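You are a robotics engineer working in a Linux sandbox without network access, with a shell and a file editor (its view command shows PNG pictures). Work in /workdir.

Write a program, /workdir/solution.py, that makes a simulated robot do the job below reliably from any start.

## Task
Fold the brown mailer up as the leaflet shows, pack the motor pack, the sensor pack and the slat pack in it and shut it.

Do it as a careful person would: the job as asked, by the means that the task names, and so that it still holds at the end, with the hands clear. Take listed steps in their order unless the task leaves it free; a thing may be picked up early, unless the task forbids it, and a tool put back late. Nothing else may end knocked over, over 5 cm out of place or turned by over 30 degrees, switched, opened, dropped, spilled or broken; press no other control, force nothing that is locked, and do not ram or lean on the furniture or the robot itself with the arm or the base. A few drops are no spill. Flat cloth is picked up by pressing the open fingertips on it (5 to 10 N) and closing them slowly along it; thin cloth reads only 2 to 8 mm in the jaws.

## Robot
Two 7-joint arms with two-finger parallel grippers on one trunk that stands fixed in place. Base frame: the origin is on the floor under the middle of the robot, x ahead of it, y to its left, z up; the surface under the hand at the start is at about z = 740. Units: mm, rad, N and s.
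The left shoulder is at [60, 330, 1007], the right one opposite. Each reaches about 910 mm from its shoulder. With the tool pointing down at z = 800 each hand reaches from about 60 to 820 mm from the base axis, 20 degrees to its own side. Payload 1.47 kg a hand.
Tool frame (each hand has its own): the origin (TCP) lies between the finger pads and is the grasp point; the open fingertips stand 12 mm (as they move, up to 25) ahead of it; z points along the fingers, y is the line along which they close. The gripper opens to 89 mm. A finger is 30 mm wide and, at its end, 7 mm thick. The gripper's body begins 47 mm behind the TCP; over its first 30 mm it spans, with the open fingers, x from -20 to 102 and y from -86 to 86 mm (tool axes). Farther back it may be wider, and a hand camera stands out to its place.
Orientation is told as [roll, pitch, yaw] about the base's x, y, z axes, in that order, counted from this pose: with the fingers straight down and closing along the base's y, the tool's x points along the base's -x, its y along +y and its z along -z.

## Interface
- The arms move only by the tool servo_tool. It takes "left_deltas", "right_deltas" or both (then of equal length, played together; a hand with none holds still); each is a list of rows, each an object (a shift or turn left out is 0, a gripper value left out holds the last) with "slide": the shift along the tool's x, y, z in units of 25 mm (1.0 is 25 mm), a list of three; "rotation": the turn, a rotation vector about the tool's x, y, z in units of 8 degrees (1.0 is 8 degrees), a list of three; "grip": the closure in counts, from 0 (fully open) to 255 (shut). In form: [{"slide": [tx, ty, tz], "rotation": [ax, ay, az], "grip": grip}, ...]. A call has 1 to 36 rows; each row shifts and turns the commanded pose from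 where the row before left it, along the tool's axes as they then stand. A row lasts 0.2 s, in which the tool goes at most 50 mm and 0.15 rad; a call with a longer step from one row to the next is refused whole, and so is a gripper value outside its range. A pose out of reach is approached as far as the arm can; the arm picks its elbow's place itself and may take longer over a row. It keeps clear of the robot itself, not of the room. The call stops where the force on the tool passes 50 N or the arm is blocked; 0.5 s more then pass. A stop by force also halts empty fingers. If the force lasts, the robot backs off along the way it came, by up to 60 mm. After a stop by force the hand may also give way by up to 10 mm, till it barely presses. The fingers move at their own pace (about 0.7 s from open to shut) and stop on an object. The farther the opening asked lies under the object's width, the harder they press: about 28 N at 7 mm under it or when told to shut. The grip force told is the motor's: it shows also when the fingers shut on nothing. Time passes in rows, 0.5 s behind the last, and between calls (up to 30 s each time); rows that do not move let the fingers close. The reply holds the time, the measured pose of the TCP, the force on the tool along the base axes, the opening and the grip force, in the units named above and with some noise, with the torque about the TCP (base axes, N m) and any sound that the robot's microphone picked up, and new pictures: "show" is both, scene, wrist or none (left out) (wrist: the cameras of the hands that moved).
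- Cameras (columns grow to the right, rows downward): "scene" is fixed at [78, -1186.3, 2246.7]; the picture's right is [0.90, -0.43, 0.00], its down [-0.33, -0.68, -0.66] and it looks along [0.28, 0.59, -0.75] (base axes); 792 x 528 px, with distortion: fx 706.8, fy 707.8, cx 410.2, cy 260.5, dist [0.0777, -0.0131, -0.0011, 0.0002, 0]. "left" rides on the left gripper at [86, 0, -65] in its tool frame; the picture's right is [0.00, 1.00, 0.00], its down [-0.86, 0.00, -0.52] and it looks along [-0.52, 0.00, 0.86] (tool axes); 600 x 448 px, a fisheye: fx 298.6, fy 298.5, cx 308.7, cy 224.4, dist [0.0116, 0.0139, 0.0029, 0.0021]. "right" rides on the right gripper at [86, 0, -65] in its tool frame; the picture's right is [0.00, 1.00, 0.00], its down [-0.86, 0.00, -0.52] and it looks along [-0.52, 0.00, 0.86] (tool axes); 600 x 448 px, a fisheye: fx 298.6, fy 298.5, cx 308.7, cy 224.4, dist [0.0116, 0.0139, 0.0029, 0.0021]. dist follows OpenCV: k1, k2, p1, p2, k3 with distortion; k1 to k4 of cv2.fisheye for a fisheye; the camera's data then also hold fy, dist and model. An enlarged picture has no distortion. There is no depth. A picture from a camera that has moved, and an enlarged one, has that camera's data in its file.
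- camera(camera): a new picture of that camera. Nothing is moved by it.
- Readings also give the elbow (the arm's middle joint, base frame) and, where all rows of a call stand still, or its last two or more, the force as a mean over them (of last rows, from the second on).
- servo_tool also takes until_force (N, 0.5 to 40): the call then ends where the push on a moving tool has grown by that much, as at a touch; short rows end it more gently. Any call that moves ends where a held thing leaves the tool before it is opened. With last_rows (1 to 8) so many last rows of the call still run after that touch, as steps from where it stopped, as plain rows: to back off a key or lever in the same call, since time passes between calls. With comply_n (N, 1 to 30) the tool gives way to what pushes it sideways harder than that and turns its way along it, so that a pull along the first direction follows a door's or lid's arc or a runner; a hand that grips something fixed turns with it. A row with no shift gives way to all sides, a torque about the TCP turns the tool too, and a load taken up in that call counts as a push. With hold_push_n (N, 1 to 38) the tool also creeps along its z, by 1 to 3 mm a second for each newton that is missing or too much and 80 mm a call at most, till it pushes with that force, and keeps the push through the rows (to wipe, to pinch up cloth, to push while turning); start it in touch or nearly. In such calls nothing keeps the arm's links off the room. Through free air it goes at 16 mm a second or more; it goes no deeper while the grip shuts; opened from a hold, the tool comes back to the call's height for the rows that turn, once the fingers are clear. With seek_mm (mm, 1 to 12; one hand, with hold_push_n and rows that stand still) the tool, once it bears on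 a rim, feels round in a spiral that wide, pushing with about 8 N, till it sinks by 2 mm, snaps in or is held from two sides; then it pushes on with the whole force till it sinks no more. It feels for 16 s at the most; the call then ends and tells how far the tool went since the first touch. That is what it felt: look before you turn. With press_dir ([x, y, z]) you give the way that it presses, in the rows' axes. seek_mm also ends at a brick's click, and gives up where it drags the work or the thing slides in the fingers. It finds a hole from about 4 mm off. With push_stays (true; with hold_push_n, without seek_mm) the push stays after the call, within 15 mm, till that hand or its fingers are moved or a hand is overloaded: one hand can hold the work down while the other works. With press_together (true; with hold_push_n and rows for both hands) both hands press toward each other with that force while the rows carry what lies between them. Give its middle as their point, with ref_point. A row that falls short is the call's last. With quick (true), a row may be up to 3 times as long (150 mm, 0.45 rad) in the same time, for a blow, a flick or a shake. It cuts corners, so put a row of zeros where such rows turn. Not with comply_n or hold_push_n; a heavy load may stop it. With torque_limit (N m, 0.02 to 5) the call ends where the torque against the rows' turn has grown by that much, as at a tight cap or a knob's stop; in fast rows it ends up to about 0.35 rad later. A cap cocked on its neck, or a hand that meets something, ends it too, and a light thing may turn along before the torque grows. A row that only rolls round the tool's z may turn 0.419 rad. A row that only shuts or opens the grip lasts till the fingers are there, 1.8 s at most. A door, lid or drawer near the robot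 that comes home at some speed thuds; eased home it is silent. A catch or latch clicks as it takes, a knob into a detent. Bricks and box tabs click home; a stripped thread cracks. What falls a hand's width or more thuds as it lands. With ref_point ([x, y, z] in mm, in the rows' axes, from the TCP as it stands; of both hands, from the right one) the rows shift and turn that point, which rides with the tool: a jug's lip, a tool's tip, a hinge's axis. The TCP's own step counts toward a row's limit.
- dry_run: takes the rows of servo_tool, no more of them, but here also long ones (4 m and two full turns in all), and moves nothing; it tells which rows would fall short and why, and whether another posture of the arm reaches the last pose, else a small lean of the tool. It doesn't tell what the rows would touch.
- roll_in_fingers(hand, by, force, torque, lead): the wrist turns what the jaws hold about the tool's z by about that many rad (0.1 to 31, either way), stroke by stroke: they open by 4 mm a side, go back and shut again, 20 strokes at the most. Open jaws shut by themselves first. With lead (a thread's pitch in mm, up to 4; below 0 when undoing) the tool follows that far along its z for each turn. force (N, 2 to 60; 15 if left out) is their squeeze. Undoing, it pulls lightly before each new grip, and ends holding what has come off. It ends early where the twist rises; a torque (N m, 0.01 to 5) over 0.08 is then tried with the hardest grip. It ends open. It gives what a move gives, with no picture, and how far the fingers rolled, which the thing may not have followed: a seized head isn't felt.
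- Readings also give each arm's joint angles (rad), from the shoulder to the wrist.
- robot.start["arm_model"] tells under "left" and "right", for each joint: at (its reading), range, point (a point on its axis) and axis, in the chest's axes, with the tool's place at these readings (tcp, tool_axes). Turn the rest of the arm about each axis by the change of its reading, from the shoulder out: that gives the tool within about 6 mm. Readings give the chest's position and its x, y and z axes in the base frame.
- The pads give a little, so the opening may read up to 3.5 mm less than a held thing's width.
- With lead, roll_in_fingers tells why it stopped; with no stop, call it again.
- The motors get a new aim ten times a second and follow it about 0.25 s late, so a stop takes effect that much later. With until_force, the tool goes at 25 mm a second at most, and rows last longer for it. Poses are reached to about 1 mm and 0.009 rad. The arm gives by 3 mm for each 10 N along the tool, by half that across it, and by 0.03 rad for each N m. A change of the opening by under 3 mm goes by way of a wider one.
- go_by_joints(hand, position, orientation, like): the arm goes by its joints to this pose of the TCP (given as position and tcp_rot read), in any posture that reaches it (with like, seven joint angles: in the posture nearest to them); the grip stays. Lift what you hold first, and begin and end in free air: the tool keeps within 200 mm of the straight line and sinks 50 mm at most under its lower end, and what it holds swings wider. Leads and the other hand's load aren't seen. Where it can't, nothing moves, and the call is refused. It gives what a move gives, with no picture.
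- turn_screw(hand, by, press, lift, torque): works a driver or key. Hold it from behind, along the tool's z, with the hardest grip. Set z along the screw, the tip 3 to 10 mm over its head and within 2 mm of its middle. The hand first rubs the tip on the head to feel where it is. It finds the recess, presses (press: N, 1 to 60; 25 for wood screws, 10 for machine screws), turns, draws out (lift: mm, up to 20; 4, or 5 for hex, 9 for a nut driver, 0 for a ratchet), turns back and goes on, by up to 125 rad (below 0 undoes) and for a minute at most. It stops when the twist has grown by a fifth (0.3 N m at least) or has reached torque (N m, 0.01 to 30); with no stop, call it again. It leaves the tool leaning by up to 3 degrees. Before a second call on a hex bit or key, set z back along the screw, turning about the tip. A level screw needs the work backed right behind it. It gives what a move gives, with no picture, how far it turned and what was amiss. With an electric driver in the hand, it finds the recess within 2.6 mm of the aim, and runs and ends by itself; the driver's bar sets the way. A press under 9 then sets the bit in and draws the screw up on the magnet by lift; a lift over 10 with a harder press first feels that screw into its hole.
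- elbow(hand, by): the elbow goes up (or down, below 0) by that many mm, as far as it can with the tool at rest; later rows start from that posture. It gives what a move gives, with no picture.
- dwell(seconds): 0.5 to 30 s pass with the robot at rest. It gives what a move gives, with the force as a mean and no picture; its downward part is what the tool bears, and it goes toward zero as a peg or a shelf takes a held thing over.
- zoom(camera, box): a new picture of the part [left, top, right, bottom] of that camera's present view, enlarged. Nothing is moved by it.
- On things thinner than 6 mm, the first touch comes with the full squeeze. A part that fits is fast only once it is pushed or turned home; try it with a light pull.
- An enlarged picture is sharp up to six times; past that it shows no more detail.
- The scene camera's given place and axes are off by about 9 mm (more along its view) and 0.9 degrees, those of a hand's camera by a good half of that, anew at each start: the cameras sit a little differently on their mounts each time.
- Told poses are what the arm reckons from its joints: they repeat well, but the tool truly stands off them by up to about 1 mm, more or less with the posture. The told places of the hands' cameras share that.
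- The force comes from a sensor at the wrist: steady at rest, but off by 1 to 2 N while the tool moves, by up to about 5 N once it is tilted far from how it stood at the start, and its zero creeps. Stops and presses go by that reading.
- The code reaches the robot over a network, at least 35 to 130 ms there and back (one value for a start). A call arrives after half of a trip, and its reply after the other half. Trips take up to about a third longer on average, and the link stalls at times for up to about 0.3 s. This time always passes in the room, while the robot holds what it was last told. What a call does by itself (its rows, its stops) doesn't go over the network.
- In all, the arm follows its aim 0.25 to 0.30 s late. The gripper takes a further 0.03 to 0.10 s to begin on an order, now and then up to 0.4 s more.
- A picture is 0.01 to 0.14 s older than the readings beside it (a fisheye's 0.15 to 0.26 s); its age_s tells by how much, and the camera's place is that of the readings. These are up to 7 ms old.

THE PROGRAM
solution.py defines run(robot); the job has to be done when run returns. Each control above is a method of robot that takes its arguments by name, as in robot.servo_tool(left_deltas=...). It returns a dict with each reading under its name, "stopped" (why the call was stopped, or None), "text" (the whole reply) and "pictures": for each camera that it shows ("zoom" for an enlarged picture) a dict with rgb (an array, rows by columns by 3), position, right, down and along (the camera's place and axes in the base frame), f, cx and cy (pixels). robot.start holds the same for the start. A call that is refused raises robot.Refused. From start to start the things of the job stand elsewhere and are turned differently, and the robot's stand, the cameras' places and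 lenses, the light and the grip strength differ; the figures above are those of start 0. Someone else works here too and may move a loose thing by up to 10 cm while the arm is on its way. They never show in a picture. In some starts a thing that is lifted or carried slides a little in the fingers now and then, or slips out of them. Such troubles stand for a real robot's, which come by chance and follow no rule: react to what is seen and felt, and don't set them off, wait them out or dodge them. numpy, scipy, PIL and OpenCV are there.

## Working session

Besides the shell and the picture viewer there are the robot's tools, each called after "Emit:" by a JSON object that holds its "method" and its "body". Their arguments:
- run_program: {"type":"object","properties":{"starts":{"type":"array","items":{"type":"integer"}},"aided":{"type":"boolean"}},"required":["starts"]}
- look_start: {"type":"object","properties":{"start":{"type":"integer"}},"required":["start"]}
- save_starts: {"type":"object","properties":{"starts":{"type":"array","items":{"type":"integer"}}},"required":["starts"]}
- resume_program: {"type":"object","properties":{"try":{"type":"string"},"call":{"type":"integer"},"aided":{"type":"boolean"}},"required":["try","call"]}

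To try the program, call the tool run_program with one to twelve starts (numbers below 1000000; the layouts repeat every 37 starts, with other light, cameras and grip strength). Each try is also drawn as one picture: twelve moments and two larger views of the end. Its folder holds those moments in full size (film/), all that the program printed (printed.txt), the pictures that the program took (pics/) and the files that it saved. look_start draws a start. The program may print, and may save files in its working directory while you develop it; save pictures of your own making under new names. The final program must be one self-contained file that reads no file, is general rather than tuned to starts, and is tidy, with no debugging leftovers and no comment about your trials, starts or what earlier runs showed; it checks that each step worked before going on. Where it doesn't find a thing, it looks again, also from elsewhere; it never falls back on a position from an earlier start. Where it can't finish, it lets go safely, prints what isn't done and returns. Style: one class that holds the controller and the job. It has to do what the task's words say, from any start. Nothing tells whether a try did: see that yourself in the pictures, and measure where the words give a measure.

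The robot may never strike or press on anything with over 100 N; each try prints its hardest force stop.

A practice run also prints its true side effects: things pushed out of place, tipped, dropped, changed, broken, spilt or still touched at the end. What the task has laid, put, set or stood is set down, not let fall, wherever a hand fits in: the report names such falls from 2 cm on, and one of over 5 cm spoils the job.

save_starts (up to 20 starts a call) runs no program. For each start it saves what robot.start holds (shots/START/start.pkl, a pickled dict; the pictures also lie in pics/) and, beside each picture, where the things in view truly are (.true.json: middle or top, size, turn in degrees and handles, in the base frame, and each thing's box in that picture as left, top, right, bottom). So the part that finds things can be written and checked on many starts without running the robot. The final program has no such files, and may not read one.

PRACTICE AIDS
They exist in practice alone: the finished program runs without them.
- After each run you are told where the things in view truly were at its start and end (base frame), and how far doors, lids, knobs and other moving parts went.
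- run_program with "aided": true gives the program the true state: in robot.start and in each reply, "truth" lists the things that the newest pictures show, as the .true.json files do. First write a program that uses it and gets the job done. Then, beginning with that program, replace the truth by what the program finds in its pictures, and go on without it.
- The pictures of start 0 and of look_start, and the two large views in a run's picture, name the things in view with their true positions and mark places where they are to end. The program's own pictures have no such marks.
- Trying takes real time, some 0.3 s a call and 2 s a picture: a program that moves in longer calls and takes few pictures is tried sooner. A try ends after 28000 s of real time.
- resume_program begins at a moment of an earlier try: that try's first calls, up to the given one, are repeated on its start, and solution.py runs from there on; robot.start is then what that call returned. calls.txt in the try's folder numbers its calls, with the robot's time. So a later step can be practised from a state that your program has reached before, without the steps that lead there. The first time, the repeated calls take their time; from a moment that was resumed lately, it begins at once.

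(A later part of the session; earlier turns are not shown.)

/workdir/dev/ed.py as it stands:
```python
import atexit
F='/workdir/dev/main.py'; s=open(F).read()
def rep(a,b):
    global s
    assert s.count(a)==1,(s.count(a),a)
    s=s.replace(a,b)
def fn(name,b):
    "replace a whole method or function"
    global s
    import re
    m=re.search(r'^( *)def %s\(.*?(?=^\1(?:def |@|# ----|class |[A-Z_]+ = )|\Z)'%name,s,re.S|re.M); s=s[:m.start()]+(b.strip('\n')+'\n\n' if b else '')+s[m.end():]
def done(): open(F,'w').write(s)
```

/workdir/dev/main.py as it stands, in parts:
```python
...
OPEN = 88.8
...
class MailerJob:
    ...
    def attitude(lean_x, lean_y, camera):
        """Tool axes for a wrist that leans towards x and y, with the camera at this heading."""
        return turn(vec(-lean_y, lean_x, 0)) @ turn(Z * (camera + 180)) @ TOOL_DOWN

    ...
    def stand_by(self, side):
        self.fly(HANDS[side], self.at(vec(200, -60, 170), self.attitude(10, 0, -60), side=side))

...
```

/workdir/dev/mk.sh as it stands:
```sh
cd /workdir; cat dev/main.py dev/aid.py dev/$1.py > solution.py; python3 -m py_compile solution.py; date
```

```bash
cd /workdir && sed -n 900,1320p dev/main.py
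```

```text
        self.move(hand, *path[:8:-1], self.shifted(path[9], vec(10 * side, 0, 60)))

    def fold_ears(self, side):
        outcomes = [{("front ear", side): front, ("back ear", side): back} for front in (92, 0) for back in (88, 0)]
        self.achieve(lambda: self.push_ears(side), *outcomes, hands=[HANDS[side]])

    def nudge_back_wall(self):
        path = self.sweep(vec(112, 54, HALF_CARD), Y, Z, [(55, 125, 40, 0, 0), (96, 125, 40, 0, 0)])
        out = vec(70, 0, 20)
        self.fly("left", self.at(vec(200, 0, 140), self.attitude(30, 0, 0)), self.shifted(path[0], out), path[0])
        self.move("left", *path)
        self.move("left", *path[:1:-1], self.shifted(path[2], out), speed=50.0)

    def take_ears(self):
        """Pinches the tips of both right ears and rolls on them, which draws the back wall upright."""
        def grip(y, z, lean, opening=0.0):
            R = self.attitude(0, lean, -90)
            return self.at(vec(85, y, z) + 9 * R[:, 2], R, opening)

        self.fly("left", self.at(vec(200, 0, 140), self.attitude(20, 0, -30)),
                 grip(-15, 110, -26, 44.0), grip(2.5, 41, -26, 44.0))
        self.pinch_card("left", 1)
        self.move("left", grip(0.5, 27, -26), *[grip(0.5, 27, lean) for lean in np.linspace(-26, -11, 9)], speed=15.0)
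        self.move("left", grip(0.5, 35, -11), speed=15.0)
        self.resync("left")

    def trim_back_wall(self):
        """Rolls on the ears till the lid is seen to stand upright: its wings must not lean into the side flaps' way."""
        for _ in range(3):
            self.survey({"back wall": 88, "front wall": 88}, hands=["right"])
            overhang = self.folds["back wall"] + self.folds["lid"] / 2 - 89.5
            if not (self.pinches("left", 1) and 1.4 < abs(overhang) < 6):
                return
            held = self.aim["left"]
            self.move("left", *[self.swung(held, held.p + 15 * held.R[:, 2], roll * X)
                                for roll in np.linspace(0, np.clip(2 * overhang, -5, 5), 4)])

    def hold_walls_upright(self):
        """Sees to it that the left hand keeps front and back wall upright by their right ears."""
        for _ in range(4):
            if self.pinches("left", 1) and self.folds["back wall"] + self.folds["lid"] > 86:
                return
            if not self.pinches("right", 1):
                self.let_go(1)
                self.survey({"back wall": 78, "front wall": 82})
                self.stand_by(-1)
                self.turn_round()
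            with self.guarded("left"):
                self.nudge_back_wall()
                self.take_ears()
            self.let_go(-1)
            self.trim_back_wall()
        raise RuntimeError("the back wall does not stay upright")

    def turn_ears_in(self):
        self.turn_round()
        self.fold_ears(1)
        self.hold_walls_upright()
        self.fold_ears(-1)

    def raise_side_wall(self, side):
        """Tilts the box to get under a side flap, stands that up and breaks the crease along the wall's top."""
        hand, holder, hinge = HANDS[side], HANDS[-side], vec(88.3, -4, HALF_CARD)
        up = (self.edge_sweep(hinge, X, 127, 1, [(14, 25, 0, 180), (45, 38, 0, 180)], side)
              + self.sweep(hinge, X, Z, [(52, 108, 38, 0, 180), (90, 89, 38, -8, 180)], side))
        over = self.sweep(hinge + 61 * Z, Z, -X, [(0, 28, 38, -8, 180), (50, 29, 38, -8, 180), (108, 36, 36, -8, 180)],
                          side, 12.0)
        start, level = self.shifted(up[0], 22 * side * X), self.aim[holder]
        far_edge = self.origin - 215 * side * turn(Z * self.yaw) @ X
        self.fly(hand, self.at(vec(200, -20, 125), self.attitude(10, 0, -90), side=side), self.above(start, 150))
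        if self.folds.get(("outer wall", side), 0) < 20:
            self.move(holder, self.swung(level, far_edge, -5 * side * Y), speed=30.0)
        try:
            self.fly(hand, start)
            self.move(hand, up[0], speed=50.0)
        finally:
            self.move(holder, level, speed=30.0)
        if not self.pinches(holder):
            raise RuntimeError("the mailer slipped out of the jaws")
        self.move(hand, *up, speed=80.0)
        self.move(hand, *over, speed=30.0)
        self.wait(8)
        self.move(hand, *over[::-1], *up[:7:-1], self.shifted(up[8], vec(30 * side, 0, 10)))

    def jaws(self, outer, lean, opening, side):
        """Jaws across a side wall, with the tip of the outer pad at this x and z."""
        tip = vec(outer[0], -2, outer[1]) + opening / 2 * vec(-cos(lean), 0, sin(lean))
        return self.at(tip, turn(Y * lean) @ self.attitude(0, -6, -90), opening, side)

    def roll_inner_wall(self, side):
        """One finger keeps the side wall upright while the other rolls the inner wall down over the ears."""
        hand = HANDS[side]
        up = [self.jaws(outer, 47, 58.0, side) for outer in [(195, 80), (168, 40), (126, 35), (110, 45), (90, 53)]]
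        over = []
        for fold, height in [(60, 53), (85, 47), (105, 40), (125, 33), (140, 28), (152, 24)]:
            inner = (vec(88.3, 62.4) + 6.7 * vec(-sin(min(fold, 90)), cos(min(fold, 90)))
                     + 45 * vec(-sin(fold), cos(fold)) + HALF_CARD * vec(cos(fold), sin(fold)))
            span = (inner - (90, height)) * (-1, 1)
            over.append(self.jaws((90, height), heading(span), np.linalg.norm(span), side))
        self.fly(hand, self.above(up[0], 190), up[0])
        self.move(hand, *up, speed=60.0)
        for pose in over + [self.jaws((91, 25), -3, 23.0, side)]:
            self.play({hand: [row._replace(opening=pose.opening) for row in self.steps(hand, [pose], 60.0)]})
        rocking = zip((81, 81, 82, 83, 84, 85, 85, 85, 85, 85, 85), (-3, -3, -1, 1, 3, 5, 7, 9, 9, 4, 0))
        self.move(hand, *[self.jaws((x, 24.5), lean, 0.0, side) for x, lean in rocking])
        self.grip(hand, 36.0 if self.pinches(hand, 3) else OPEN)

    def seat_tabs(self, side, newtons):
        hand, top = HANDS[side], self.at(vec(85, -8, 64), self.attitude(0, -8, -90), side=side)
        self.fly(hand, self.shifted(top, 50 * Z), self.shifted(top, 8 * Z))
        self.touch(hand, -30 * Z, newtons)
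        self.rise(hand, 150)

    def fold_side_wall(self, side, hold):
        """Raises a side wall and rolls it over the ears till its tabs are in their slots; the other hand holds."""
        hands = [HANDS[side]]
        flat, unbroken, raised, sprung, hooked, locked = [
            {("outer wall", side): outer, ("wall top", side): top, ("inner wall", side): inner}
            for outer, top, inner in ((0, 0, 0), (45, 14, 2), (50, 54, 5), (50, 58, 46), (90, 80, 100), (90, 91, 89))]

        def stand_up():
            hold()
            self.raise_side_wall(side)

        def lock():
            hold()
            self.clicks = 0
            self.roll_inner_wall(side)
            if self.survey(hooked, sprung, raised, hands=hands):
                for newtons in (27, 33, 38):
                    self.seat_tabs(side, newtons)
                    if self.clicks >= 2:
                        return

        self.achieve(stand_up, raised, unbroken, flat, hands=hands)
        self.achieve(lock, locked, sprung, raised, hands=hands)
        self.folds.update({**locked, "back wall": 90})
        self.springy.discard("back wall")

    def fold_side_walls(self):
        self.fold_side_wall(-1, self.hold_walls_upright)
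        self.hold_side_wall(-1)
        self.let_go(1)
        self.survey(hands=["left"])
        self.fold_side_wall(1, partial(self.hold_side_wall, -1))

    # ---- the packs ----

    def find_packs(self, names):
        """The stations of these packs, for which the left hand looks from one place after another."""
        found = {name: vec(0, 0, 0, 0) for name in names}
        for spot, camera in (((110, -130), 0), ((100, -80), 90), ((100, -330), -90), ((250, -400), 0), ((60, 80), 0)):
            view, = self.look({"left": self.upright("left", self.room + spot, 290, camera)})
            for name in names:
                found[name] = max(found[name], self.find_pack(view, name, self.room + (100, -150), 400), key=tuple)
            if min(match for match, *_ in found.values()) > 0.09:
                break
        for name, (match, *_) in found.items():
            if match < 0.04:
                raise RuntimeError(f"the {name} is nowhere to be seen")
        return {name: place[1:] for name, place in found.items()}

    def pack_grip(self, name, station, lengthwise):
        """The pose of the left hand with its open jaws round a pack."""
        size, height = PACKS[name].size[lengthwise], PACKS[name].grip_height
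        outward = station[:2] - self.shoulder["left"][:2]
        ahead = heading(outward) + (0 if np.linalg.norm(outward) < 560 else -75)
        camera = ahead + wrap(station[2] + (0 if lengthwise else 90) - ahead, 180)
        R = turn(Z * camera) @ self.attitude(PACK_LEAN, 0, 0)
        return Pose(vec(*station[:2], TABLE + height) - tip_ahead(size) * R[:, 2], R, min(size + 14, OPEN))

    def finger_room(self, name, stations, lengthwise):
        """How far the open fingers stay from the other packs when they take this one."""
        grip = self.pack_grip(name, stations[name], lengthwise)
        fingers = np.array([(x, side * (grip.opening / 2 + y), 24) for side in (-1, 1)
                            for x, y in ((-16, 0), (-16, 6), (-8, 13), (0, 13), (8, 13), (16, 6), (16, 0))])
        room = 10.0
        for other in stations.keys() - {name}:
            local = (grip.p + fingers @ grip.R.T - (*stations[other][:2], 0)) @ turn(Z * stations[other][2])
            room = min(room, (abs(local[:, :2]) - vec(*PACKS[other].size[:2]) / 2).max(axis=1).min())
        return room

    def pick(self, name, station, lengthwise=False):
        """Takes a pack after a close look at it."""
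        for back, height in ((0, 120), (55, 150), (0, 190), (90, 130)):
            grip = self.pack_grip(name, station, lengthwise)
            self.fly("left", self.above(Pose(grip.p - back * grip.R[:, 0], grip.R, OPEN), height))
            self.wait(0.5)
            match, *seen = self.find_pack(self.view("left"), name, station, 130)
            if match > 0.06:
                moved, station = np.hypot(*(seen - station)[:2]), vec(*seen)
                if moved < 25:
                    break
        else:
            raise RuntimeError(f"the {name} is no longer there")
        grip, size = self.pack_grip(name, station, lengthwise), PACKS[name].size[lengthwise]
        self.fly("left", self.shifted(grip, 60 * Z), self.shifted(grip, 24 * Z))
        if self.touch("left", -24 * Z, 6.0) or abs(self.grip("left", size - 9) - size + 1.5) > 4:
            raise RuntimeError(f"the jaws did not close on the {name}")

    def set_down(self, name, pose, gap, way):
        """Carries the held pack this way to a pose, lowers it till it stands and opens by this gap a side."""
        held, start = self.measured("left").opening, self.aim["left"]
        self.fly("left", self.shifted(start, 42 * Z), *[stop._replace(opening=start.opening) for stop in way],
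                 *[self.shifted(pose, lift * Z)._replace(opening=start.opening) for lift in (way[-1].p[2] - pose.p[2], 30)])
        if self.measured("left").opening < held - 4:
            raise RuntimeError(f"the {name} slipped out of the jaws")
        self.touch("left", -38 * Z)
        if self.aim["left"].p[2] > pose.p[2] + 6:
            self.touch("left", (pose.p - self.aim["left"].p - 8) * Z, 5.0)
        self.grip("left", held + 2 * gap)
        self.rise("left", 130)

    def park_packs(self):
        """Clears the packs off the part of the table on which the mailer is folded."""
        for _ in range(10):
            stations = self.find_packs(PACKS)
            waiting = [name for name in PACKS if stations[name][1] < self.room[1] + PARKING[name][1] - 45]
            if not waiting:
                return
            _, name, lengthwise = max(
                (self.finger_room(name, stations, lengthwise) - 5 * lengthwise - 100 * (name == "motor pack"),
                 name, lengthwise) for name in waiting for lengthwise in (False, True))
            with self.guarded("left"):
                self.pick(name, stations[name], lengthwise)
                place = self.pack_grip(name, vec(*(self.room + PARKING[name]), 90), lengthwise)
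                self.set_down(name, place, 7.0, [self.shifted(place, 42 * Z)])
        raise RuntimeError("the packs could not be moved out of the way")

    def packs_inside(self):
        """The x in the mailer's frame of each pack that is seen to lie in it."""
        self.survey()
        view, = self.look({"left": self.at(vec(0, 10, 180), self.attitude(0, 0, -90), OPEN)})
        places = {}
        for name in PACKS:
            match, x, y, _ = self.find_pack(view, name, self.station, 80, inside=True)
            if match > 0.04:
                places[name] = ((vec(x, y, TABLE) - self.origin) @ turn(Z * self.yaw))[0]
        return places

    def put_in(self, name, x):
        """Puts a pack in the box at this x; where it lies too near the box to be taken, the box is slid away first."""
        (width, *_), height, _ = PACKS[name]
        station = self.find_packs([name])[name]
        offset = (station - self.station)[:2]
        if np.linalg.norm(offset) < 168:
            self.slide_box(station[1] + (195 if offset[1] < -90 else -195), (-600, -160))
            self.survey()
        place = self.at(vec(x, 4, height + 2 * HALF_CARD), self.attitude(0, -PACK_LEAN, -90), width)
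        self.pick(name, station)
        beside = self.shifted(place, vec(np.sign(station[1] - self.station[1]) * 200 - x, -20, 0))
        self.set_down(name, place, 2.5, [self.shifted(beside, 88 * Z), self.shifted(place, vec(0, -14, 88))])
        self.stand_by(1)

    def push_aside(self, name, x, side):
        """Pushes a pack in the box from this x towards a side wall, leaving room for the lid's wing."""
        width, _, height = PACKS[name].size
        start, end = [self.at(vec(face - 6, 4, height - 2), self.attitude(0, -PACK_LEAN, -90), side=side)
                      for face in (side * x - width / 2 - 6, 64 - width)]
        self.stand_by(1)
        self.fly("left", self.shifted(self.above(start, 120), -14 * Y), self.shifted(start, 14 * Z))
        if not self.touch("left", -14 * Z):
            self.move("left", end, self.shifted(end, -5 * side * X), speed=30.0)
        self.rise("left", 130)
        self.stand_by(1)

    def fill_box(self):
        """Puts the sensor pack on the left, the slat pack on the right and the motor pack between them."""
        sides = {"sensor pack": -1, "slat pack": 1}
        pushes = 0
        for _ in range(16):
            places = self.packs_inside()
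            missing = [name for name in PACKS if name not in places]
            if not missing:
                return self.slide_box()
            faces = {name: side * places[name] - PACKS[name].size[0] / 2 for name, side in sides.items() if name in places}
            short = [name for name, face in faces.items() if face + PACKS[name].size[0] < 59]
            with self.guarded("left"):
                if short and pushes < 2 * len(places):
                    pushes += 1
                    self.push_aside(short[-1], places[short[-1]], sides[short[-1]])
                elif missing[0] in sides:
                    self.put_in(missing[0], 25 * sides[missing[0]])
                else:
                    self.put_in(missing[0], (faces["slat pack"] - faces["sensor pack"]) / 2)
        raise RuntimeError(f"the {missing[0]} could not be put in")

    # ---- the lid ----

    def push_wing(self, side):
        hand = HANDS[side]
        path = self.sweep(vec(77.2, 54, 98), X, -Y, [(-30, 36, 25, 20, 0), (30, 36, 25, 14, 0), (90, 36, 25, -12, -15),
                                                     (130, 36, 22, -22, -50), (166, 38, 14, -27, -76)], side, 10.0)
        self.hold_side_wall(-side)
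        self.fly(hand, self.shifted(path[0], vec(70 * side, 0, 30)), path[0])
        self.move(hand, *path)
        self.wait(6)
        self.move(hand, *path[:11:-1], self.shifted(path[12], vec(50 * side, -10, 30)))
        self.stand_by(side)
        self.let_go(-side)

    @staticmethod
    def flap_point(lid, flap, radius):
        """A point on the outside of the tuck flap at these fold angles of lid and flap."""
        both = lid + flap
        return (vec(0, 54, 62.6) + 104.2 * vec(0, -sin(lid), cos(lid))
                + radius * vec(0, -sin(both), cos(both)) + HALF_CARD * vec(0, cos(both), sin(both)))

    def back_up(self):
        """Sets the right hand's open fingers against the back wall, so that the box can neither slide nor tip."""
        stop = self.at(vec(0, 68, 44), self.attitude(0, 36, 90), 70.0)
        if apart(stop, self.aim["right"]) > 90:
            self.fly("right", self.at(vec(-200, 112, 150), self.attitude(0, 8, 90), 70.0),
                     self.shifted(stop, vec(0, 36, 30)), self.shifted(stop, 15 * Y))
        self.move("right", self.shifted(stop, -3 * Y), speed=30.0)
        self.station = self.station - 3 * turn(Z * self.yaw) @ Y

    def crease_flap(self):
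        """Bears on the tuck flap's edge and draws it forward."""
        self.back_up()
        path = [self.at(vec(0, y, z), self.attitude(0, 0, -90)) for y, z in
                [(55, 228), (55, 219), (42, 216), (28, 211), (24, 202), (14, 196), (2, 185), (-6, 172), (-9, 158)]]
        self.fly("left", self.shifted(path[0], vec(120, 0, 25)), self.shifted(path[0], 25 * Z), path[0])
        self.move("left", *path[1:4], speed=30.0)
        self.move("left", *path[4:5], speed=30.0)
        self.move("left", *path[5:], speed=40.0)
        self.rise("left", 260)

    def crease_lid(self):
        """Bears on the crease between lid and flap and draws it forward."""
        self.back_up()
        path = [self.at(self.flap_point(lid, 90 - lid, 3) - depth * Z, self.attitude(0, 0, -90))
                for lid, depth in blend([(0, 11), (22, 11), (40, 8), (54, 7)], 5.0)]
        self.fly("left", self.above(path[0], 260), self.shifted(path[0], 25 * Z))
        self.move("left", path[0], speed=30.0)
        self.move("left", *path[1:5], speed=30.0)
        self.move("left", *path[5:], speed=40.0)
        self.rise("left", 230)

    def tuck_in(self):
        """One finger bears the lid down while the other leads the flap in behind the front wall."""
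        self.back_up()
        span, path = 58.0, []
        for lid, flap in blend([(29, 52), (32, 70), (36, 90), (42, 110), (50, 118), (58, 117), (70, 107), (86, 90)], 2.0):
            radius = min(42, span * cos(lid) / sin(flap))
            path.append(self.at(self.flap_point(lid, flap, radius) + span / 2 * Y, self.attitude(0, 0, 180), span))
        self.fly("left", self.shifted(path[0], 50 * Z))
        self.move("left", *path, speed=40.0)
        self.touch("left", -8 * Z, 5.0)
        self.wait(15)
        self.move("left", self.shifted(self.aim["left"], vec(0, -4, 12)), speed=20.0)

    def press_lid(self):
        """Presses the lid's front edge home and keeps it there till the creases have set."""
        edge = self.at(vec(0, -36, 64), self.attitude(0, 0, 180))
        self.fly("left", self.shifted(edge, 110 * Z), self.shifted(edge, vec(0, 5, 45)))
        self.move("left", self.shifted(edge, 12 * Z), speed=40.0)
        self.press("left", 14.0, [self.aim["left"]] * 20)
        self.wait(22)
        self.rise("left", 90)

    def lid_angle(self):
        """The fold angle of the nearly shut lid, seen almost edge-on from behind the box."""
        self.fly("right", self.at(vec(0, 92, 92), self.attitude(0, 36, 90), OPEN))
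        self.wait(0.5)
        view = self.view("right")
        return min(range(72, 95), key=lambda lid: self.mismatch([view], self.station, {"lid": lid, "flap": 180 - lid}))

    def fold_wings_and_flap(self):
        for side in (1, -1):
            self.achieve(partial(self.push_wing, side), *[{("wing", side): angle} for angle in (97, 70, 0)])
        self.achieve(self.crease_flap, {"flap": 46}, {"flap": 8}, hands=["left"])

    def shut_lid(self):
        self.achieve(self.crease_lid, {"lid": 28}, {"lid": 3}, hands=["left"])
        outcomes = [{"lid": lid, "flap": flap} for lid, flap in ((82, 96), (52, 70), (28, 60))]
        for _ in range(4):
            if self.folds["lid"] < 66:
                self.achieve(self.tuck_in, *outcomes, hands=["left"])
            with self.guarded("left"):
                self.press_lid()
            if self.survey(*outcomes, hands=["left"]) and self.lid_angle() > 87:
                return
        raise RuntimeError("the lid does not stay shut")

    # ---- the job ----

    def tasks(self):
        return [("find the mailer", self.look_round),
                ("clear the packs out of the way", self.park_packs),
                ("raise the front and back wall", self.raise_walls),
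                ("turn the ears in", self.turn_ears_in),
                ("raise and lock the side walls", self.fold_side_walls),
                ("slide the box to the packs", self.slide_box),
                ("pack the three packs", self.fill_box),
                ("fold the lid's wings and flap", self.fold_wings_and_flap),
                ("shut the lid", self.shut_lid)]

    def run(self):
        tasks = self.tasks()
        try:
            while tasks:
                tasks[0][1]()
                tasks.pop(0)
            print("The mailer is folded, packed and shut.")
        except (RuntimeError, self.robot.Refused) as trouble:
            print(f"Stopped because {trouble}. Not done: {', '.join(name for name, _ in tasks)}.")
            for hand in BOTH:
                self.back_off(hand)
        for hand in BOTH:
            with suppress(RuntimeError, self.robot.Refused):
                self.rise(hand, max(self.aim[hand].p[2] - TABLE, 240))


def run(robot):
    MailerJob(robot).run()
```

```bash
cd /workdir/dev && python3 - <<'E'
from ed import *
rep('''self.attitude(0, 0, -90), OPEN)})
        places = {}''','''self.attitude(0, 0, -90), OPEN)})
        self.stand_by(1)
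        places = {}''')
done()
E
cd /workdir && sh dev/mk.sh t1 && cat dev/t1.py && cat dev/aid.py && (for a in 0,0,560,-200,0 100,-100,640,-300,120; do python3 dev/mock.py $a | tail -22; done)
```

```text
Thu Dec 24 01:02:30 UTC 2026
def run(robot):
    Aid(robot).go()


import builtins, pickle, sys, traceback
np.set_printoptions(precision=1,suppress=True,linewidth=200)
def log(*a):
    with open('log.txt','a') as f: builtins.print(*a,file=f)
def print(*a): log('  >',str(a[0])[:110])
SHORT={'front wall':'fw','back wall':'bw','lid':'l','flap':'tf'}
for _s,_n in((1,'r'),(-1,'l')):
    SHORT.update({(k,_s):_n+v for k,v in{'front ear':'fe','back ear':'be','wing':'lw','outer wall':'ow','wall top':'wt','inner wall':'iw'}.items()})
def caller():
    f=sys._getframe(2)
    while f.f_code.co_name in('play','move','fly','press','rise','together','touch','look','send','survey','achieve','grip'):
        if f.f_code.co_name=='achieve': return SHORT[list(f.f_locals['goal'])[0]]
        f=f.f_back
    return f.f_code.co_name
def ints(v): return ','.join('%.0f'%x for x in np.round(v)+0)
class Tap:
    def __init__(s,r): s.r=r; s.start=r.start; s.Refused=r.Refused; s.T={}; s.n=0; s.aided='truth' in r.start; s.eat(r.start)
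    def eat(s,rep):
        s.clock=rep.get('clock',s.__dict__.get('clock',0))
        for t in rep.get('truth',[]) if rep.get('pictures') else []: s.T[t['name'].replace('brown mailer ','')]=dict(t,at=s.clock)
    def __getattr__(s,k):
        def f(**a):
            s.n+=1
            try: rep=getattr(s.r,k)(**a)
            except s.Refused as x: log('  refused',k,str(x)[:150]); raise
            s.eat(rep)
            for l in rep['text'].split('\n'):
                if 'heard' in l: log('   ',s.clock,l[:100])
            return rep
        return f
class Aid(MailerJob):
    loud=20; nsur=0; terse=False
    def __init__(s,r): super().__init__(Tap(r)); s.seen={}; s.fits=[]
    def send(s,paths,**o):
        t=super().send(paths,**o)
        for h,p in paths.items():
            m=s.measured(h); F=turn(Z*s.yaw).T; q=s.reply[h+'_joint angles']
            extra=[l for l in s.reply['text'].split('\n') if not l.startswith(('clock','left_','right_','chest','stops so far','heard')) and 'joints allow' not in l]
            extra=[l[:130] for l in extra if not ('until_force' in o and 'limit' not in l)]
            e=F@(m.p-p[-1].p)
            odd=abs(q[6])>2.97 or abs(q[0])>2.7 or extra or (not o and (np.linalg.norm(s.force(h))>s.loud or np.linalg.norm(e)>s.loud))
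            if 'left the tool' in str(t): log(' ',caller(),h[0],'#%d'%s.robot.n,'lost',t[11:30],s.reply['left_opening'],s.reply['right_opening'])
            elif odd: log(' ',caller(),h[0],'#%d'%s.robot.n,'e',ints(e),'F',ints(F@s.force(h)),'q',vec(*q)[[0,2,6]],*extra)
        return t
    def force(s,h): return vec(*s.reply[h+'_ft_force'])
    def lid_angle(s):
        r=super().lid_angle(); log('  lid seen',r); s.keep('lidcheck',[s.view('right')],guess=s.station,folds=dict(s.folds)); return r
    def angles(s,age=1e9): return {''.join(w[0] for w in n.split()):t['now'] for n,t in s.robot.T.items() if 'now' in t and t['at']>s.robot.clock-age}
    def changes(s):
        A=s.angles(); c={n:a for n,a in sorted(A.items()) if abs(a-s.seen.get(n,0))>(1 if n in('fw','bw') else 2.5)}; s.seen.update(c)
        return ' '.join('%s=%.0f'%i for i in c.items())
    def true_station(s):
        m=s.robot.T['brown mailer']; T={n:t for n,t in s.robot.T.items() if t['at']>m['at']-3}
        L={'front wall':(0,-54),'back wall':(0,54),'left outer wall':(-88.3,0),'right outer wall':(88.3,0)}
        a=[(0,0)]+[L[n] for n in L if n in T]; b=[m['centre'][:2]]+[T[n]['pivot'][:2] for n in L if n in T]
        a=np.array(a)@[1,1j]; b=np.array(b)@[1,1j]
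        r=np.sum((b-b.mean())*np.conj(a-a.mean()))+3000*np.exp(1j*np.radians(m['yaw'])); r/=abs(r); o=b.mean()-r*a.mean()
        return vec(o.real,o.imag,np.degrees(np.angle(r)))
    def note(s,cam='scene'):
        s.robot.camera(camera=cam)
        if s.robot.T: log('  .',sys._getframe(1).f_code.co_name,s.reply['clock'],ints(s.true_station()),s.robot.T['brown mailer']['tilt'],s.changes())
    def view(s,hand,picture=None):
        v=super().view(hand,picture); v.picture['reply']={k:x for k,x in s.reply.items() if k not in('pictures','truth','text','arm_model')}
        return v
    def state(s): return dict(n=s.robot.n,**{k:getattr(s,k) for k in('mount','room','station','folds','springy')},aim={h:tuple(p) for h,p in s.aim.items()})
    def keep(s,kind,views,**d):
        V=[(v.hand,dict(v.picture,rgb=cv2.imencode('.png',v.picture['rgb'])[1])) for v in views]
        pickle.dump(dict(d,views=V,state=s.state(),T=s.robot.T,true=s.true_station() if s.robot.T else None,angles=s.angles(3)),open('v%03d_%s.pkl'%(s.robot.n,kind),'wb'))
    def find_mailer(s,*a):
        r=super().find_mailer(*a); s.fits.append(r); return r
    def survey(s,*a,**k):
        s.fits=[]; before=dict(guess=s.station,folds=dict(s.folds),outcomes=a); r=None; who=caller()
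        try: r=super().survey(*a,**k); return r
        finally:
            if s.robot.T and a: s.robot.camera(camera='scene')
            s.keep(who,s.views,**before); head='%s #%d %s m%s'%(who[:9],s.robot.n,'' if r else 'MISS',ints([100*f[2] for f in s.fits]))
            names=[n for n in s.folds if n in('back wall','lid') or a and n in a[0]]
            if not s.robot.T: log(head,ints(s.station),*['%s=%.0f'%(SHORT[n],s.folds[n]) for n in names])
            else:
                t=s.true_station(); e=s.station-t; e[2]=wrap(e[2]); A=s.angles(3)
                bad=' '.join('%s:%.0f'%(SHORT[n],s.folds[n]) for n in names if abs(s.folds[n]-A.get(SHORT[n],s.folds[n]))>(2 if n in('back wall','lid') else 6))
                log(head,ints(t),'tilt%d'%s.robot.T['brown mailer']['tilt']*(s.robot.T['brown mailer']['tilt']>1),'e '+ints(e) if np.linalg.norm(e*(1,1,2))>2.8 else '',s.changes(),'| '+bad if bad else '')
    def find_pack(s,view,name,middle,reach,inside=False):
        a=inside; s.last=view; r=super().find_pack(view,name,middle,reach,a); t=s.robot.T.get(name)
        if t and not a:
            e=np.r_[r[1:3]-t['centre'][:2],wrap(r[3]-t['yaw'],180)]
            if r[0]<.07 or abs(e).max()>(4 if reach<200 else 8): log('  pack',name,reach,'%.3f'%r[0],ints(e),ints(t['centre']),t['tilt']); s.keep('pack'+name[:2],[view],name=name,middle=middle,reach=reach)
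        if a: s.matches.append(r[0])
        return r
    def packs_inside(s):
        s.matches=[]; r=super().packs_inside(); T=s.robot.T; s.keep('inside',[s.last],guess=s.station,folds=dict(s.folds))
        if T: t=s.true_station()
        log('   in',ints(list(r.values())),'match',ints(100*vec(*s.matches)),*['|'+ints([*(vec(*T[n]['centre'])-vec(*t[:2],740))@turn(Z*t[2]),wrap(T[n]['yaw']-t[2],180)]) for n in PACKS if T])
        return r
    def go(s,*code):
        for c in code or [f.__name__+'()' for _,f in s.tasks()]:
            try: eval('s.'+c)
            except Exception as x:
                log('FAIL',c,s.reply['clock'],repr(x)[:200],[t.name+':%d'%t.lineno for t in traceback.extract_tb(x.__traceback__)][2:]); s.note(); return
            pickle.dump(dict(state=s.state()),open('v%03d_end.pkl'%s.robot.n,'wb'))
            if c.startswith(('look','park')): log(c,'#%d'%s.robot.n,'room',ints(s.room))
        log('END',s.reply['clock'],s.changes())
0,0,560,-200,0 823 s 359 calls
   push_ears left shirt 2.3 
   crease_lid hands 13.3 
   tuck_in hands 10.8 
   press_lid left mailer -1.7 pad

100,-100,640,-300,120 245 s 109 calls
   pick left reach -99.5 [172.  27. 120.]
   set_down left reach -44.5 [172.  27.  84.]
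   steer left shirt 7.0 
FAIL raise_walls() 245.1 RuntimeError("the blank does not come to lie at the table's edge") ['raise_walls:780', 'lay_blank:733']
```

Emit:
{"method": "run_program", "body": {"starts": [374,375,390,398,382,399,400,402,403,404,405,406], "aided": true}}

```text
start 374: the program ran to its end; ended at 929 s after 441 calls; force stops 0; side effects: none; picture: runs/060_start374/film.png
truly, at the start (base frame, mm): brown mailer middle [569.0, -215.0, 741.0], turned -98.0 degrees; motor pack middle [478.0, 10.0, 753.0], turned -25.0 degrees; brown mailer inside top [573.0, -215.0, 743.0], turned -98.0 degrees; sensor pack middle [473.0, 101.0, 750.0], turned -108.0 degrees; slat pack middle [447.0, 179.0, 750.0], turned 18.0 degrees; brown mailer front wall middle [485.0, -203.0, 741.0], turned to 0.0 degrees (shut 90.0, open 0.0); brown mailer right front ear middle [471.0, -311.0, 741.0], turned to -0.0 degrees (shut 90.0, open 0.0); brown mailer right outer wall middle [552.0, -333.0, 741.0], turned to -0.0 degrees (shut 90.0, open 0.0); brown mailer right wall top middle [548.0, -366.0, 741.0], turned to 0.0 degrees (shut 90.0, open 0.0); brown mailer left front ear middle [501.0, -96.0, 741.0], turned to -0.0 degrees (shut 90.0, open 0.0); brown mailer right inner wall middle [543.0, -399.0, 741.0], turned to 0.0 degrees (shut 90.0, open 0.0); brown mailer left outer wall middle [585.0, -97.0, 741.0], turned to -0.0 degrees (shut 90.0, open 0.0); brown mailer right back ear middle [636.0, -334.0, 741.0], turned to 0.0 degrees (shut 90.0, open 0.0); brown mailer back wall middle [653.0, -227.0, 741.0], turned to -0.0 degrees (shut 90.0, open 0.0); brown mailer left wall top middle [590.0, -63.0, 741.0], turned to 0.0 degrees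 (shut 90.0, open 0.0); brown mailer left inner wall middle [594.0, -31.0, 741.0], turned to 0.0 degrees (shut 90.0, open 0.0)
truly, at the end (base frame, mm): brown mailer middle [505.0, -7.0, 741.0], turned 91.0 degrees; brown mailer back wall middle [452.0, -8.0, 772.0], turned to 91.3 degrees (shut 90.0, open 0.0); brown mailer lid middle [505.0, -7.0, 800.0], turned to 91.3 degrees (shut 90.0, open 0.0); brown mailer left wall top middle [507.0, -92.0, 803.0], turned to 89.5 degrees (shut 90.0, open 0.0); brown mailer right wall top middle [504.0, 79.0, 802.0], turned to 91.7 degrees (shut 90.0, open 0.0); brown mailer right lid wing middle [503.0, 68.0, 778.0], turned to 96.2 degrees (shut 90.0, open 0.0); brown mailer left inner wall middle [507.0, -88.0, 773.0], turned to 89.8 degrees (shut 90.0, open 0.0); brown mailer right inner wall middle [504.0, 75.0, 772.0], turned to 87.6 degrees (shut 90.0, open 0.0); brown mailer left outer wall middle [507.0, -95.0, 772.0], turned to 89.5 degrees (shut 90.0, open 0.0); brown mailer right outer wall middle [503.0, 82.0, 772.0], turned to 89.5 degrees (shut 90.0, open 0.0); brown mailer tuck flap middle [557.0, -5.0, 771.0], turned to 88.2 degrees (shut 90.0, open 0.0); brown mailer front wall middle [561.0, -5.0, 772.0], turned to 87.0 degrees (shut 90.0, open 0.0); folded pink t-shirt middle [699.0, 107.0, 771.0], turned -94.0 degrees; folded pink t-shirt middle [708.0, 106.0, 750.0], turned -97.0 degrees; motor clamp middle [550.0, 405.0, 758.0], turned -90.0 degrees; end sensor middle [620.0, 406.0, 754.0], turned -90.0 degrees
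truly, parts that move: brown mailer front wall turns from 90 (shut) to 0 (open) degrees: 0 at the start, 0 to 136.4 on the way, 87 at the end; brown mailer right front ear turns from 90 (shut) to 0 (open) degrees: -0 at the start, -3.8 to 158.7 on the way, 89.5 at the end; brown mailer right outer wall turns from 90 (shut) to 0 (open) degrees: -0 at the start, -0 to 90.4 on the way, 89.5 at the end; brown mailer right wall top turns from 90 (shut) to 0 (open) degrees: 0 at the start, 0 to 99.4 on the way, 91.7 at the end; brown mailer left front ear turns from 90 (shut) to 0 (open) degrees: -0 at the start, -3.8 to 157.6 on the way, 89.4 at the end; brown mailer right inner wall turns from 90 (shut) to 0 (open) degrees: 0 at the start, 0 to 104.6 on the way, 87.6 at the end; brown mailer left outer wall turns from 90 (shut) to 0 (open) degrees: -0 at the start, -0.2 to 90.4 on the way, 89.5 at the end; brown mailer right back ear turns from 90 (shut) to 0 (open) degrees: 0 at the start, -1.1 to 150.1 on the way, 89.5 at the end

start 375: the program ran to its end; ended at 968 s after 463 calls; force stops 0; side effects: none; picture: runs/060_start375/film.png
truly, at the start (base frame, mm): brown mailer middle [568.0, -222.0, 741.0], turned -99.0 degrees; motor pack middle [453.0, 45.0, 753.0], turned -81.0 degrees; brown mailer inside top [572.0, -222.0, 743.0], turned -99.0 degrees; sensor pack middle [462.0, 132.0, 750.0], turned -42.0 degrees; slat pack middle [397.0, 283.0, 750.0], turned -160.0 degrees; folded pink t-shirt middle [650.0, 147.0, 771.0], turned -89.0 degrees; brown mailer right front ear middle [469.0, -316.0, 741.0], turned to -0.0 degrees (shut 90.0, open 0.0); brown mailer front wall middle [485.0, -208.0, 741.0], turned to 0.0 degrees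 (shut 90.0, open 0.0); folded pink t-shirt middle [658.0, 152.0, 750.0], turned -91.0 degrees; brown mailer right outer wall middle [549.0, -339.0, 741.0], turned to -0.0 degrees (shut 90.0, open 0.0); brown mailer left inner wall middle [598.0, -38.0, 741.0], turned to 0.0 degrees (shut 90.0, open 0.0); brown mailer right wall top middle [544.0, -373.0, 741.0], turned to 0.0 degrees (shut 90.0, open 0.0); brown mailer left front ear middle [504.0, -101.0, 741.0], turned to -0.0 degrees (shut 90.0, open 0.0); brown mailer left wall top middle [593.0, -71.0, 741.0], turned to 0.0 degrees (shut 90.0, open 0.0); brown mailer right inner wall middle [539.0, -406.0, 741.0], turned to 0.0 degrees (shut 90.0, open 0.0); brown mailer left outer wall middle [587.0, -104.0, 741.0], turned to -0.0 degrees (shut 90.0, open 0.0)
truly, at the end (base frame, mm): brown mailer middle [447.0, 37.0, 741.0], turned 90.0 degrees; brown mailer back wall middle [394.0, 37.0, 772.0], turned to 91.3 degrees (shut 90.0, open 0.0); brown mailer lid middle [447.0, 37.0, 800.0], turned to 91.3 degrees (shut 90.0, open 0.0); brown mailer right wall top middle [447.0, 122.0, 803.0], turned to 89.5 degrees (shut 90.0, open 0.0); brown mailer left wall top middle [448.0, -48.0, 802.0], turned to 91.1 degrees (shut 90.0, open 0.0); brown mailer right lid wing middle [446.0, 111.0, 778.0], turned to 96.6 degrees (shut 90.0, open 0.0); brown mailer left lid wing middle [447.0, -38.0, 778.0], turned to 95.5 degrees (shut 90.0, open 0.0); brown mailer right inner wall middle [447.0, 118.0, 773.0], turned to 89.8 degrees (shut 90.0, open 0.0); brown mailer left inner wall middle [448.0, -44.0, 772.0], turned to 88.2 degrees (shut 90.0, open 0.0); brown mailer right outer wall middle [447.0, 126.0, 772.0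], turned to 89.5 degrees (shut 90.0, open 0.0); brown mailer left outer wall middle [448.0, -51.0, 772.0], turned to 89.5 degrees (shut 90.0, open 0.0); brown mailer tuck flap middle [499.0, 38.0, 771.0], turned to 88.3 degrees (shut 90.0, open 0.0); brown mailer front wall middle [503.0, 38.0, 772.0], turned to 87.2 degrees (shut 90.0, open 0.0); folded pink t-shirt middle [650.0, 147.0, 771.0], turned -89.0 degrees; folded pink t-shirt middle [658.0, 152.0, 750.0], turned -91.0 degrees; motor clamp middle [500.0, 455.0, 758.0], turned -90.0 degrees
truly, parts that move: brown mailer right front ear turns from 90 (shut) to 0 (open) degrees: -0 at the start, -4.6 to 158.9 on the way, 89.5 at the end; brown mailer front wall turns from 90 (shut) to 0 (open) degrees: 0 at the start, 0 to 136.7 on the way, 87.2 at the end; brown mailer right outer wall turns from 90 (shut) to 0 (open) degrees: -0 at the start, -0 to 90.4 on the way, 89.5 at the end; brown mailer left inner wall turns from 90 (shut) to 0 (open) degrees: 0 at the start, 0 to 103.3 on the way, 88.2 at the end; brown mailer right wall top turns from 90 (shut) to 0 (open) degrees: 0 at the start, 0 to 99.5 on the way, 89.5 at the end; brown mailer left front ear turns from 90 (shut) to 0 (open) degrees: -0 at the start, -4.6 to 158.6 on the way, 89.5 at the end; brown mailer left wall top turns from 90 (shut) to 0 (open) degrees: 0 at the start, -0.1 to 98.8 on the way, 91.1 at the end; brown mailer right inner wall turns from 90 (shut) to 0 (open) degrees: 0 at the start, 0 to 104.5 on the way, 89.8 at the end

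start 390: the program ran to its end; ended at 977 s after 465 calls; force stops 0; side effects: none; picture: runs/060_start390/film.png
truly, at the start (base frame, mm): brown mailer middle [615.0, -107.0, 741.0], turned -150.0 degrees; motor pack middle [505.0, 57.0, 753.0], turned 129.0 degrees; brown mailer inside top [616.0, -110.0, 743.0], turned -150.0 degrees; sensor pack middle [500.0, 143.0, 750.0], turned -103.0 degrees; slat pack middle [454.0, 218.0, 750.0], turned -134.0 degrees; brown mailer right inner wall middle [453.0, -199.0, 741.0], turned to 0.0 degrees (shut 90.0, open 0.0); brown mailer right wall top middle [482.0, -183.0, 741.0], turned to 0.0 degrees (shut 90.0, open 0.0); brown mailer right outer wall middle [511.0, -166.0, 741.0], turned to -0.0 degrees (shut 90.0, open 0.0); brown mailer right front ear middle [479.0, -88.0, 741.0], turned to -0.0 degrees (shut 90.0, open 0.0); brown mailer right back ear middle [561.0, -233.0, 741.0], turned to 0.0 degrees (shut 90.0, open 0.0); brown mailer right lid wing middle [611.0, -302.0, 741.0], turned to 0.0 degrees (shut 90.0, open 0.0); brown mailer front wall middle [573.0, -34.0, 741.0], turned to 0.0 degrees (shut 90.0, open 0.0); brown mailer back wall middle [656.0, -181.0, 741.0], turned to -0.0 degrees (shut 90.0, open 0.0); brown mailer lid middle [697.0, -253.0, 741.0], turned to -0.0 degrees (shut 90.0, open 0.0); folded pink t-shirt middle [700.0, 147.0, 771.0], turned -89.0 degrees; motor clamp middle [550.0, 455.0, 758.0], turned -90.0 degrees
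truly, at the end (base frame, mm): brown mailer middle [508.0, 38.0, 741.0], turned 91.0 degrees; brown mailer back wall middle [455.0, 37.0, 772.0], turned to 91.3 degrees (shut 90.0, open 0.0); brown mailer lid middle [508.0, 38.0, 800.0], turned to 91.3 degrees (shut 90.0, open 0.0); brown mailer left wall top middle [509.0, -47.0, 803.0], turned to 89.1 degrees (shut 90.0, open 0.0); brown mailer right wall top middle [507.0, 123.0, 803.0], turned to 88.4 degrees (shut 90.0, open 0.0); brown mailer right lid wing middle [506.0, 113.0, 778.0], turned to 95.6 degrees (shut 90.0, open 0.0); brown mailer left inner wall middle [509.0, -44.0, 773.0], turned to 90.2 degrees (shut 90.0, open 0.0); brown mailer right inner wall middle [507.0, 119.0, 773.0], turned to 90.9 degrees (shut 90.0, open 0.0); brown mailer left outer wall middle [509.0, -51.0, 772.0], turned to 89.5 degrees (shut 90.0, open 0.0); brown mailer right outer wall middle [507.0, 126.0, 772.0], turned to 89.5 degrees (shut 90.0, open 0.0); brown mailer tuck flap middle [560.0, 39.0, 771.0], turned to 88.2 degrees (shut 90.0, open 0.0); brown mailer front wall middle [564.0, 39.0, 772.0], turned to 86.9 degrees (shut 90.0, open 0.0); brown mailer left front ear middle [541.0, -47.0, 772.0], turned to 89.5 degrees (shut 90.0, open 0.0); folded pink t-shirt middle [700.0, 147.0, 771.0], turned -89.0 degrees; folded pink t-shirt middle [708.0, 152.0, 750.0], turned -91.0 degrees; motor clamp middle [550.0, 455.0, 758.0], turned -90.0 degrees
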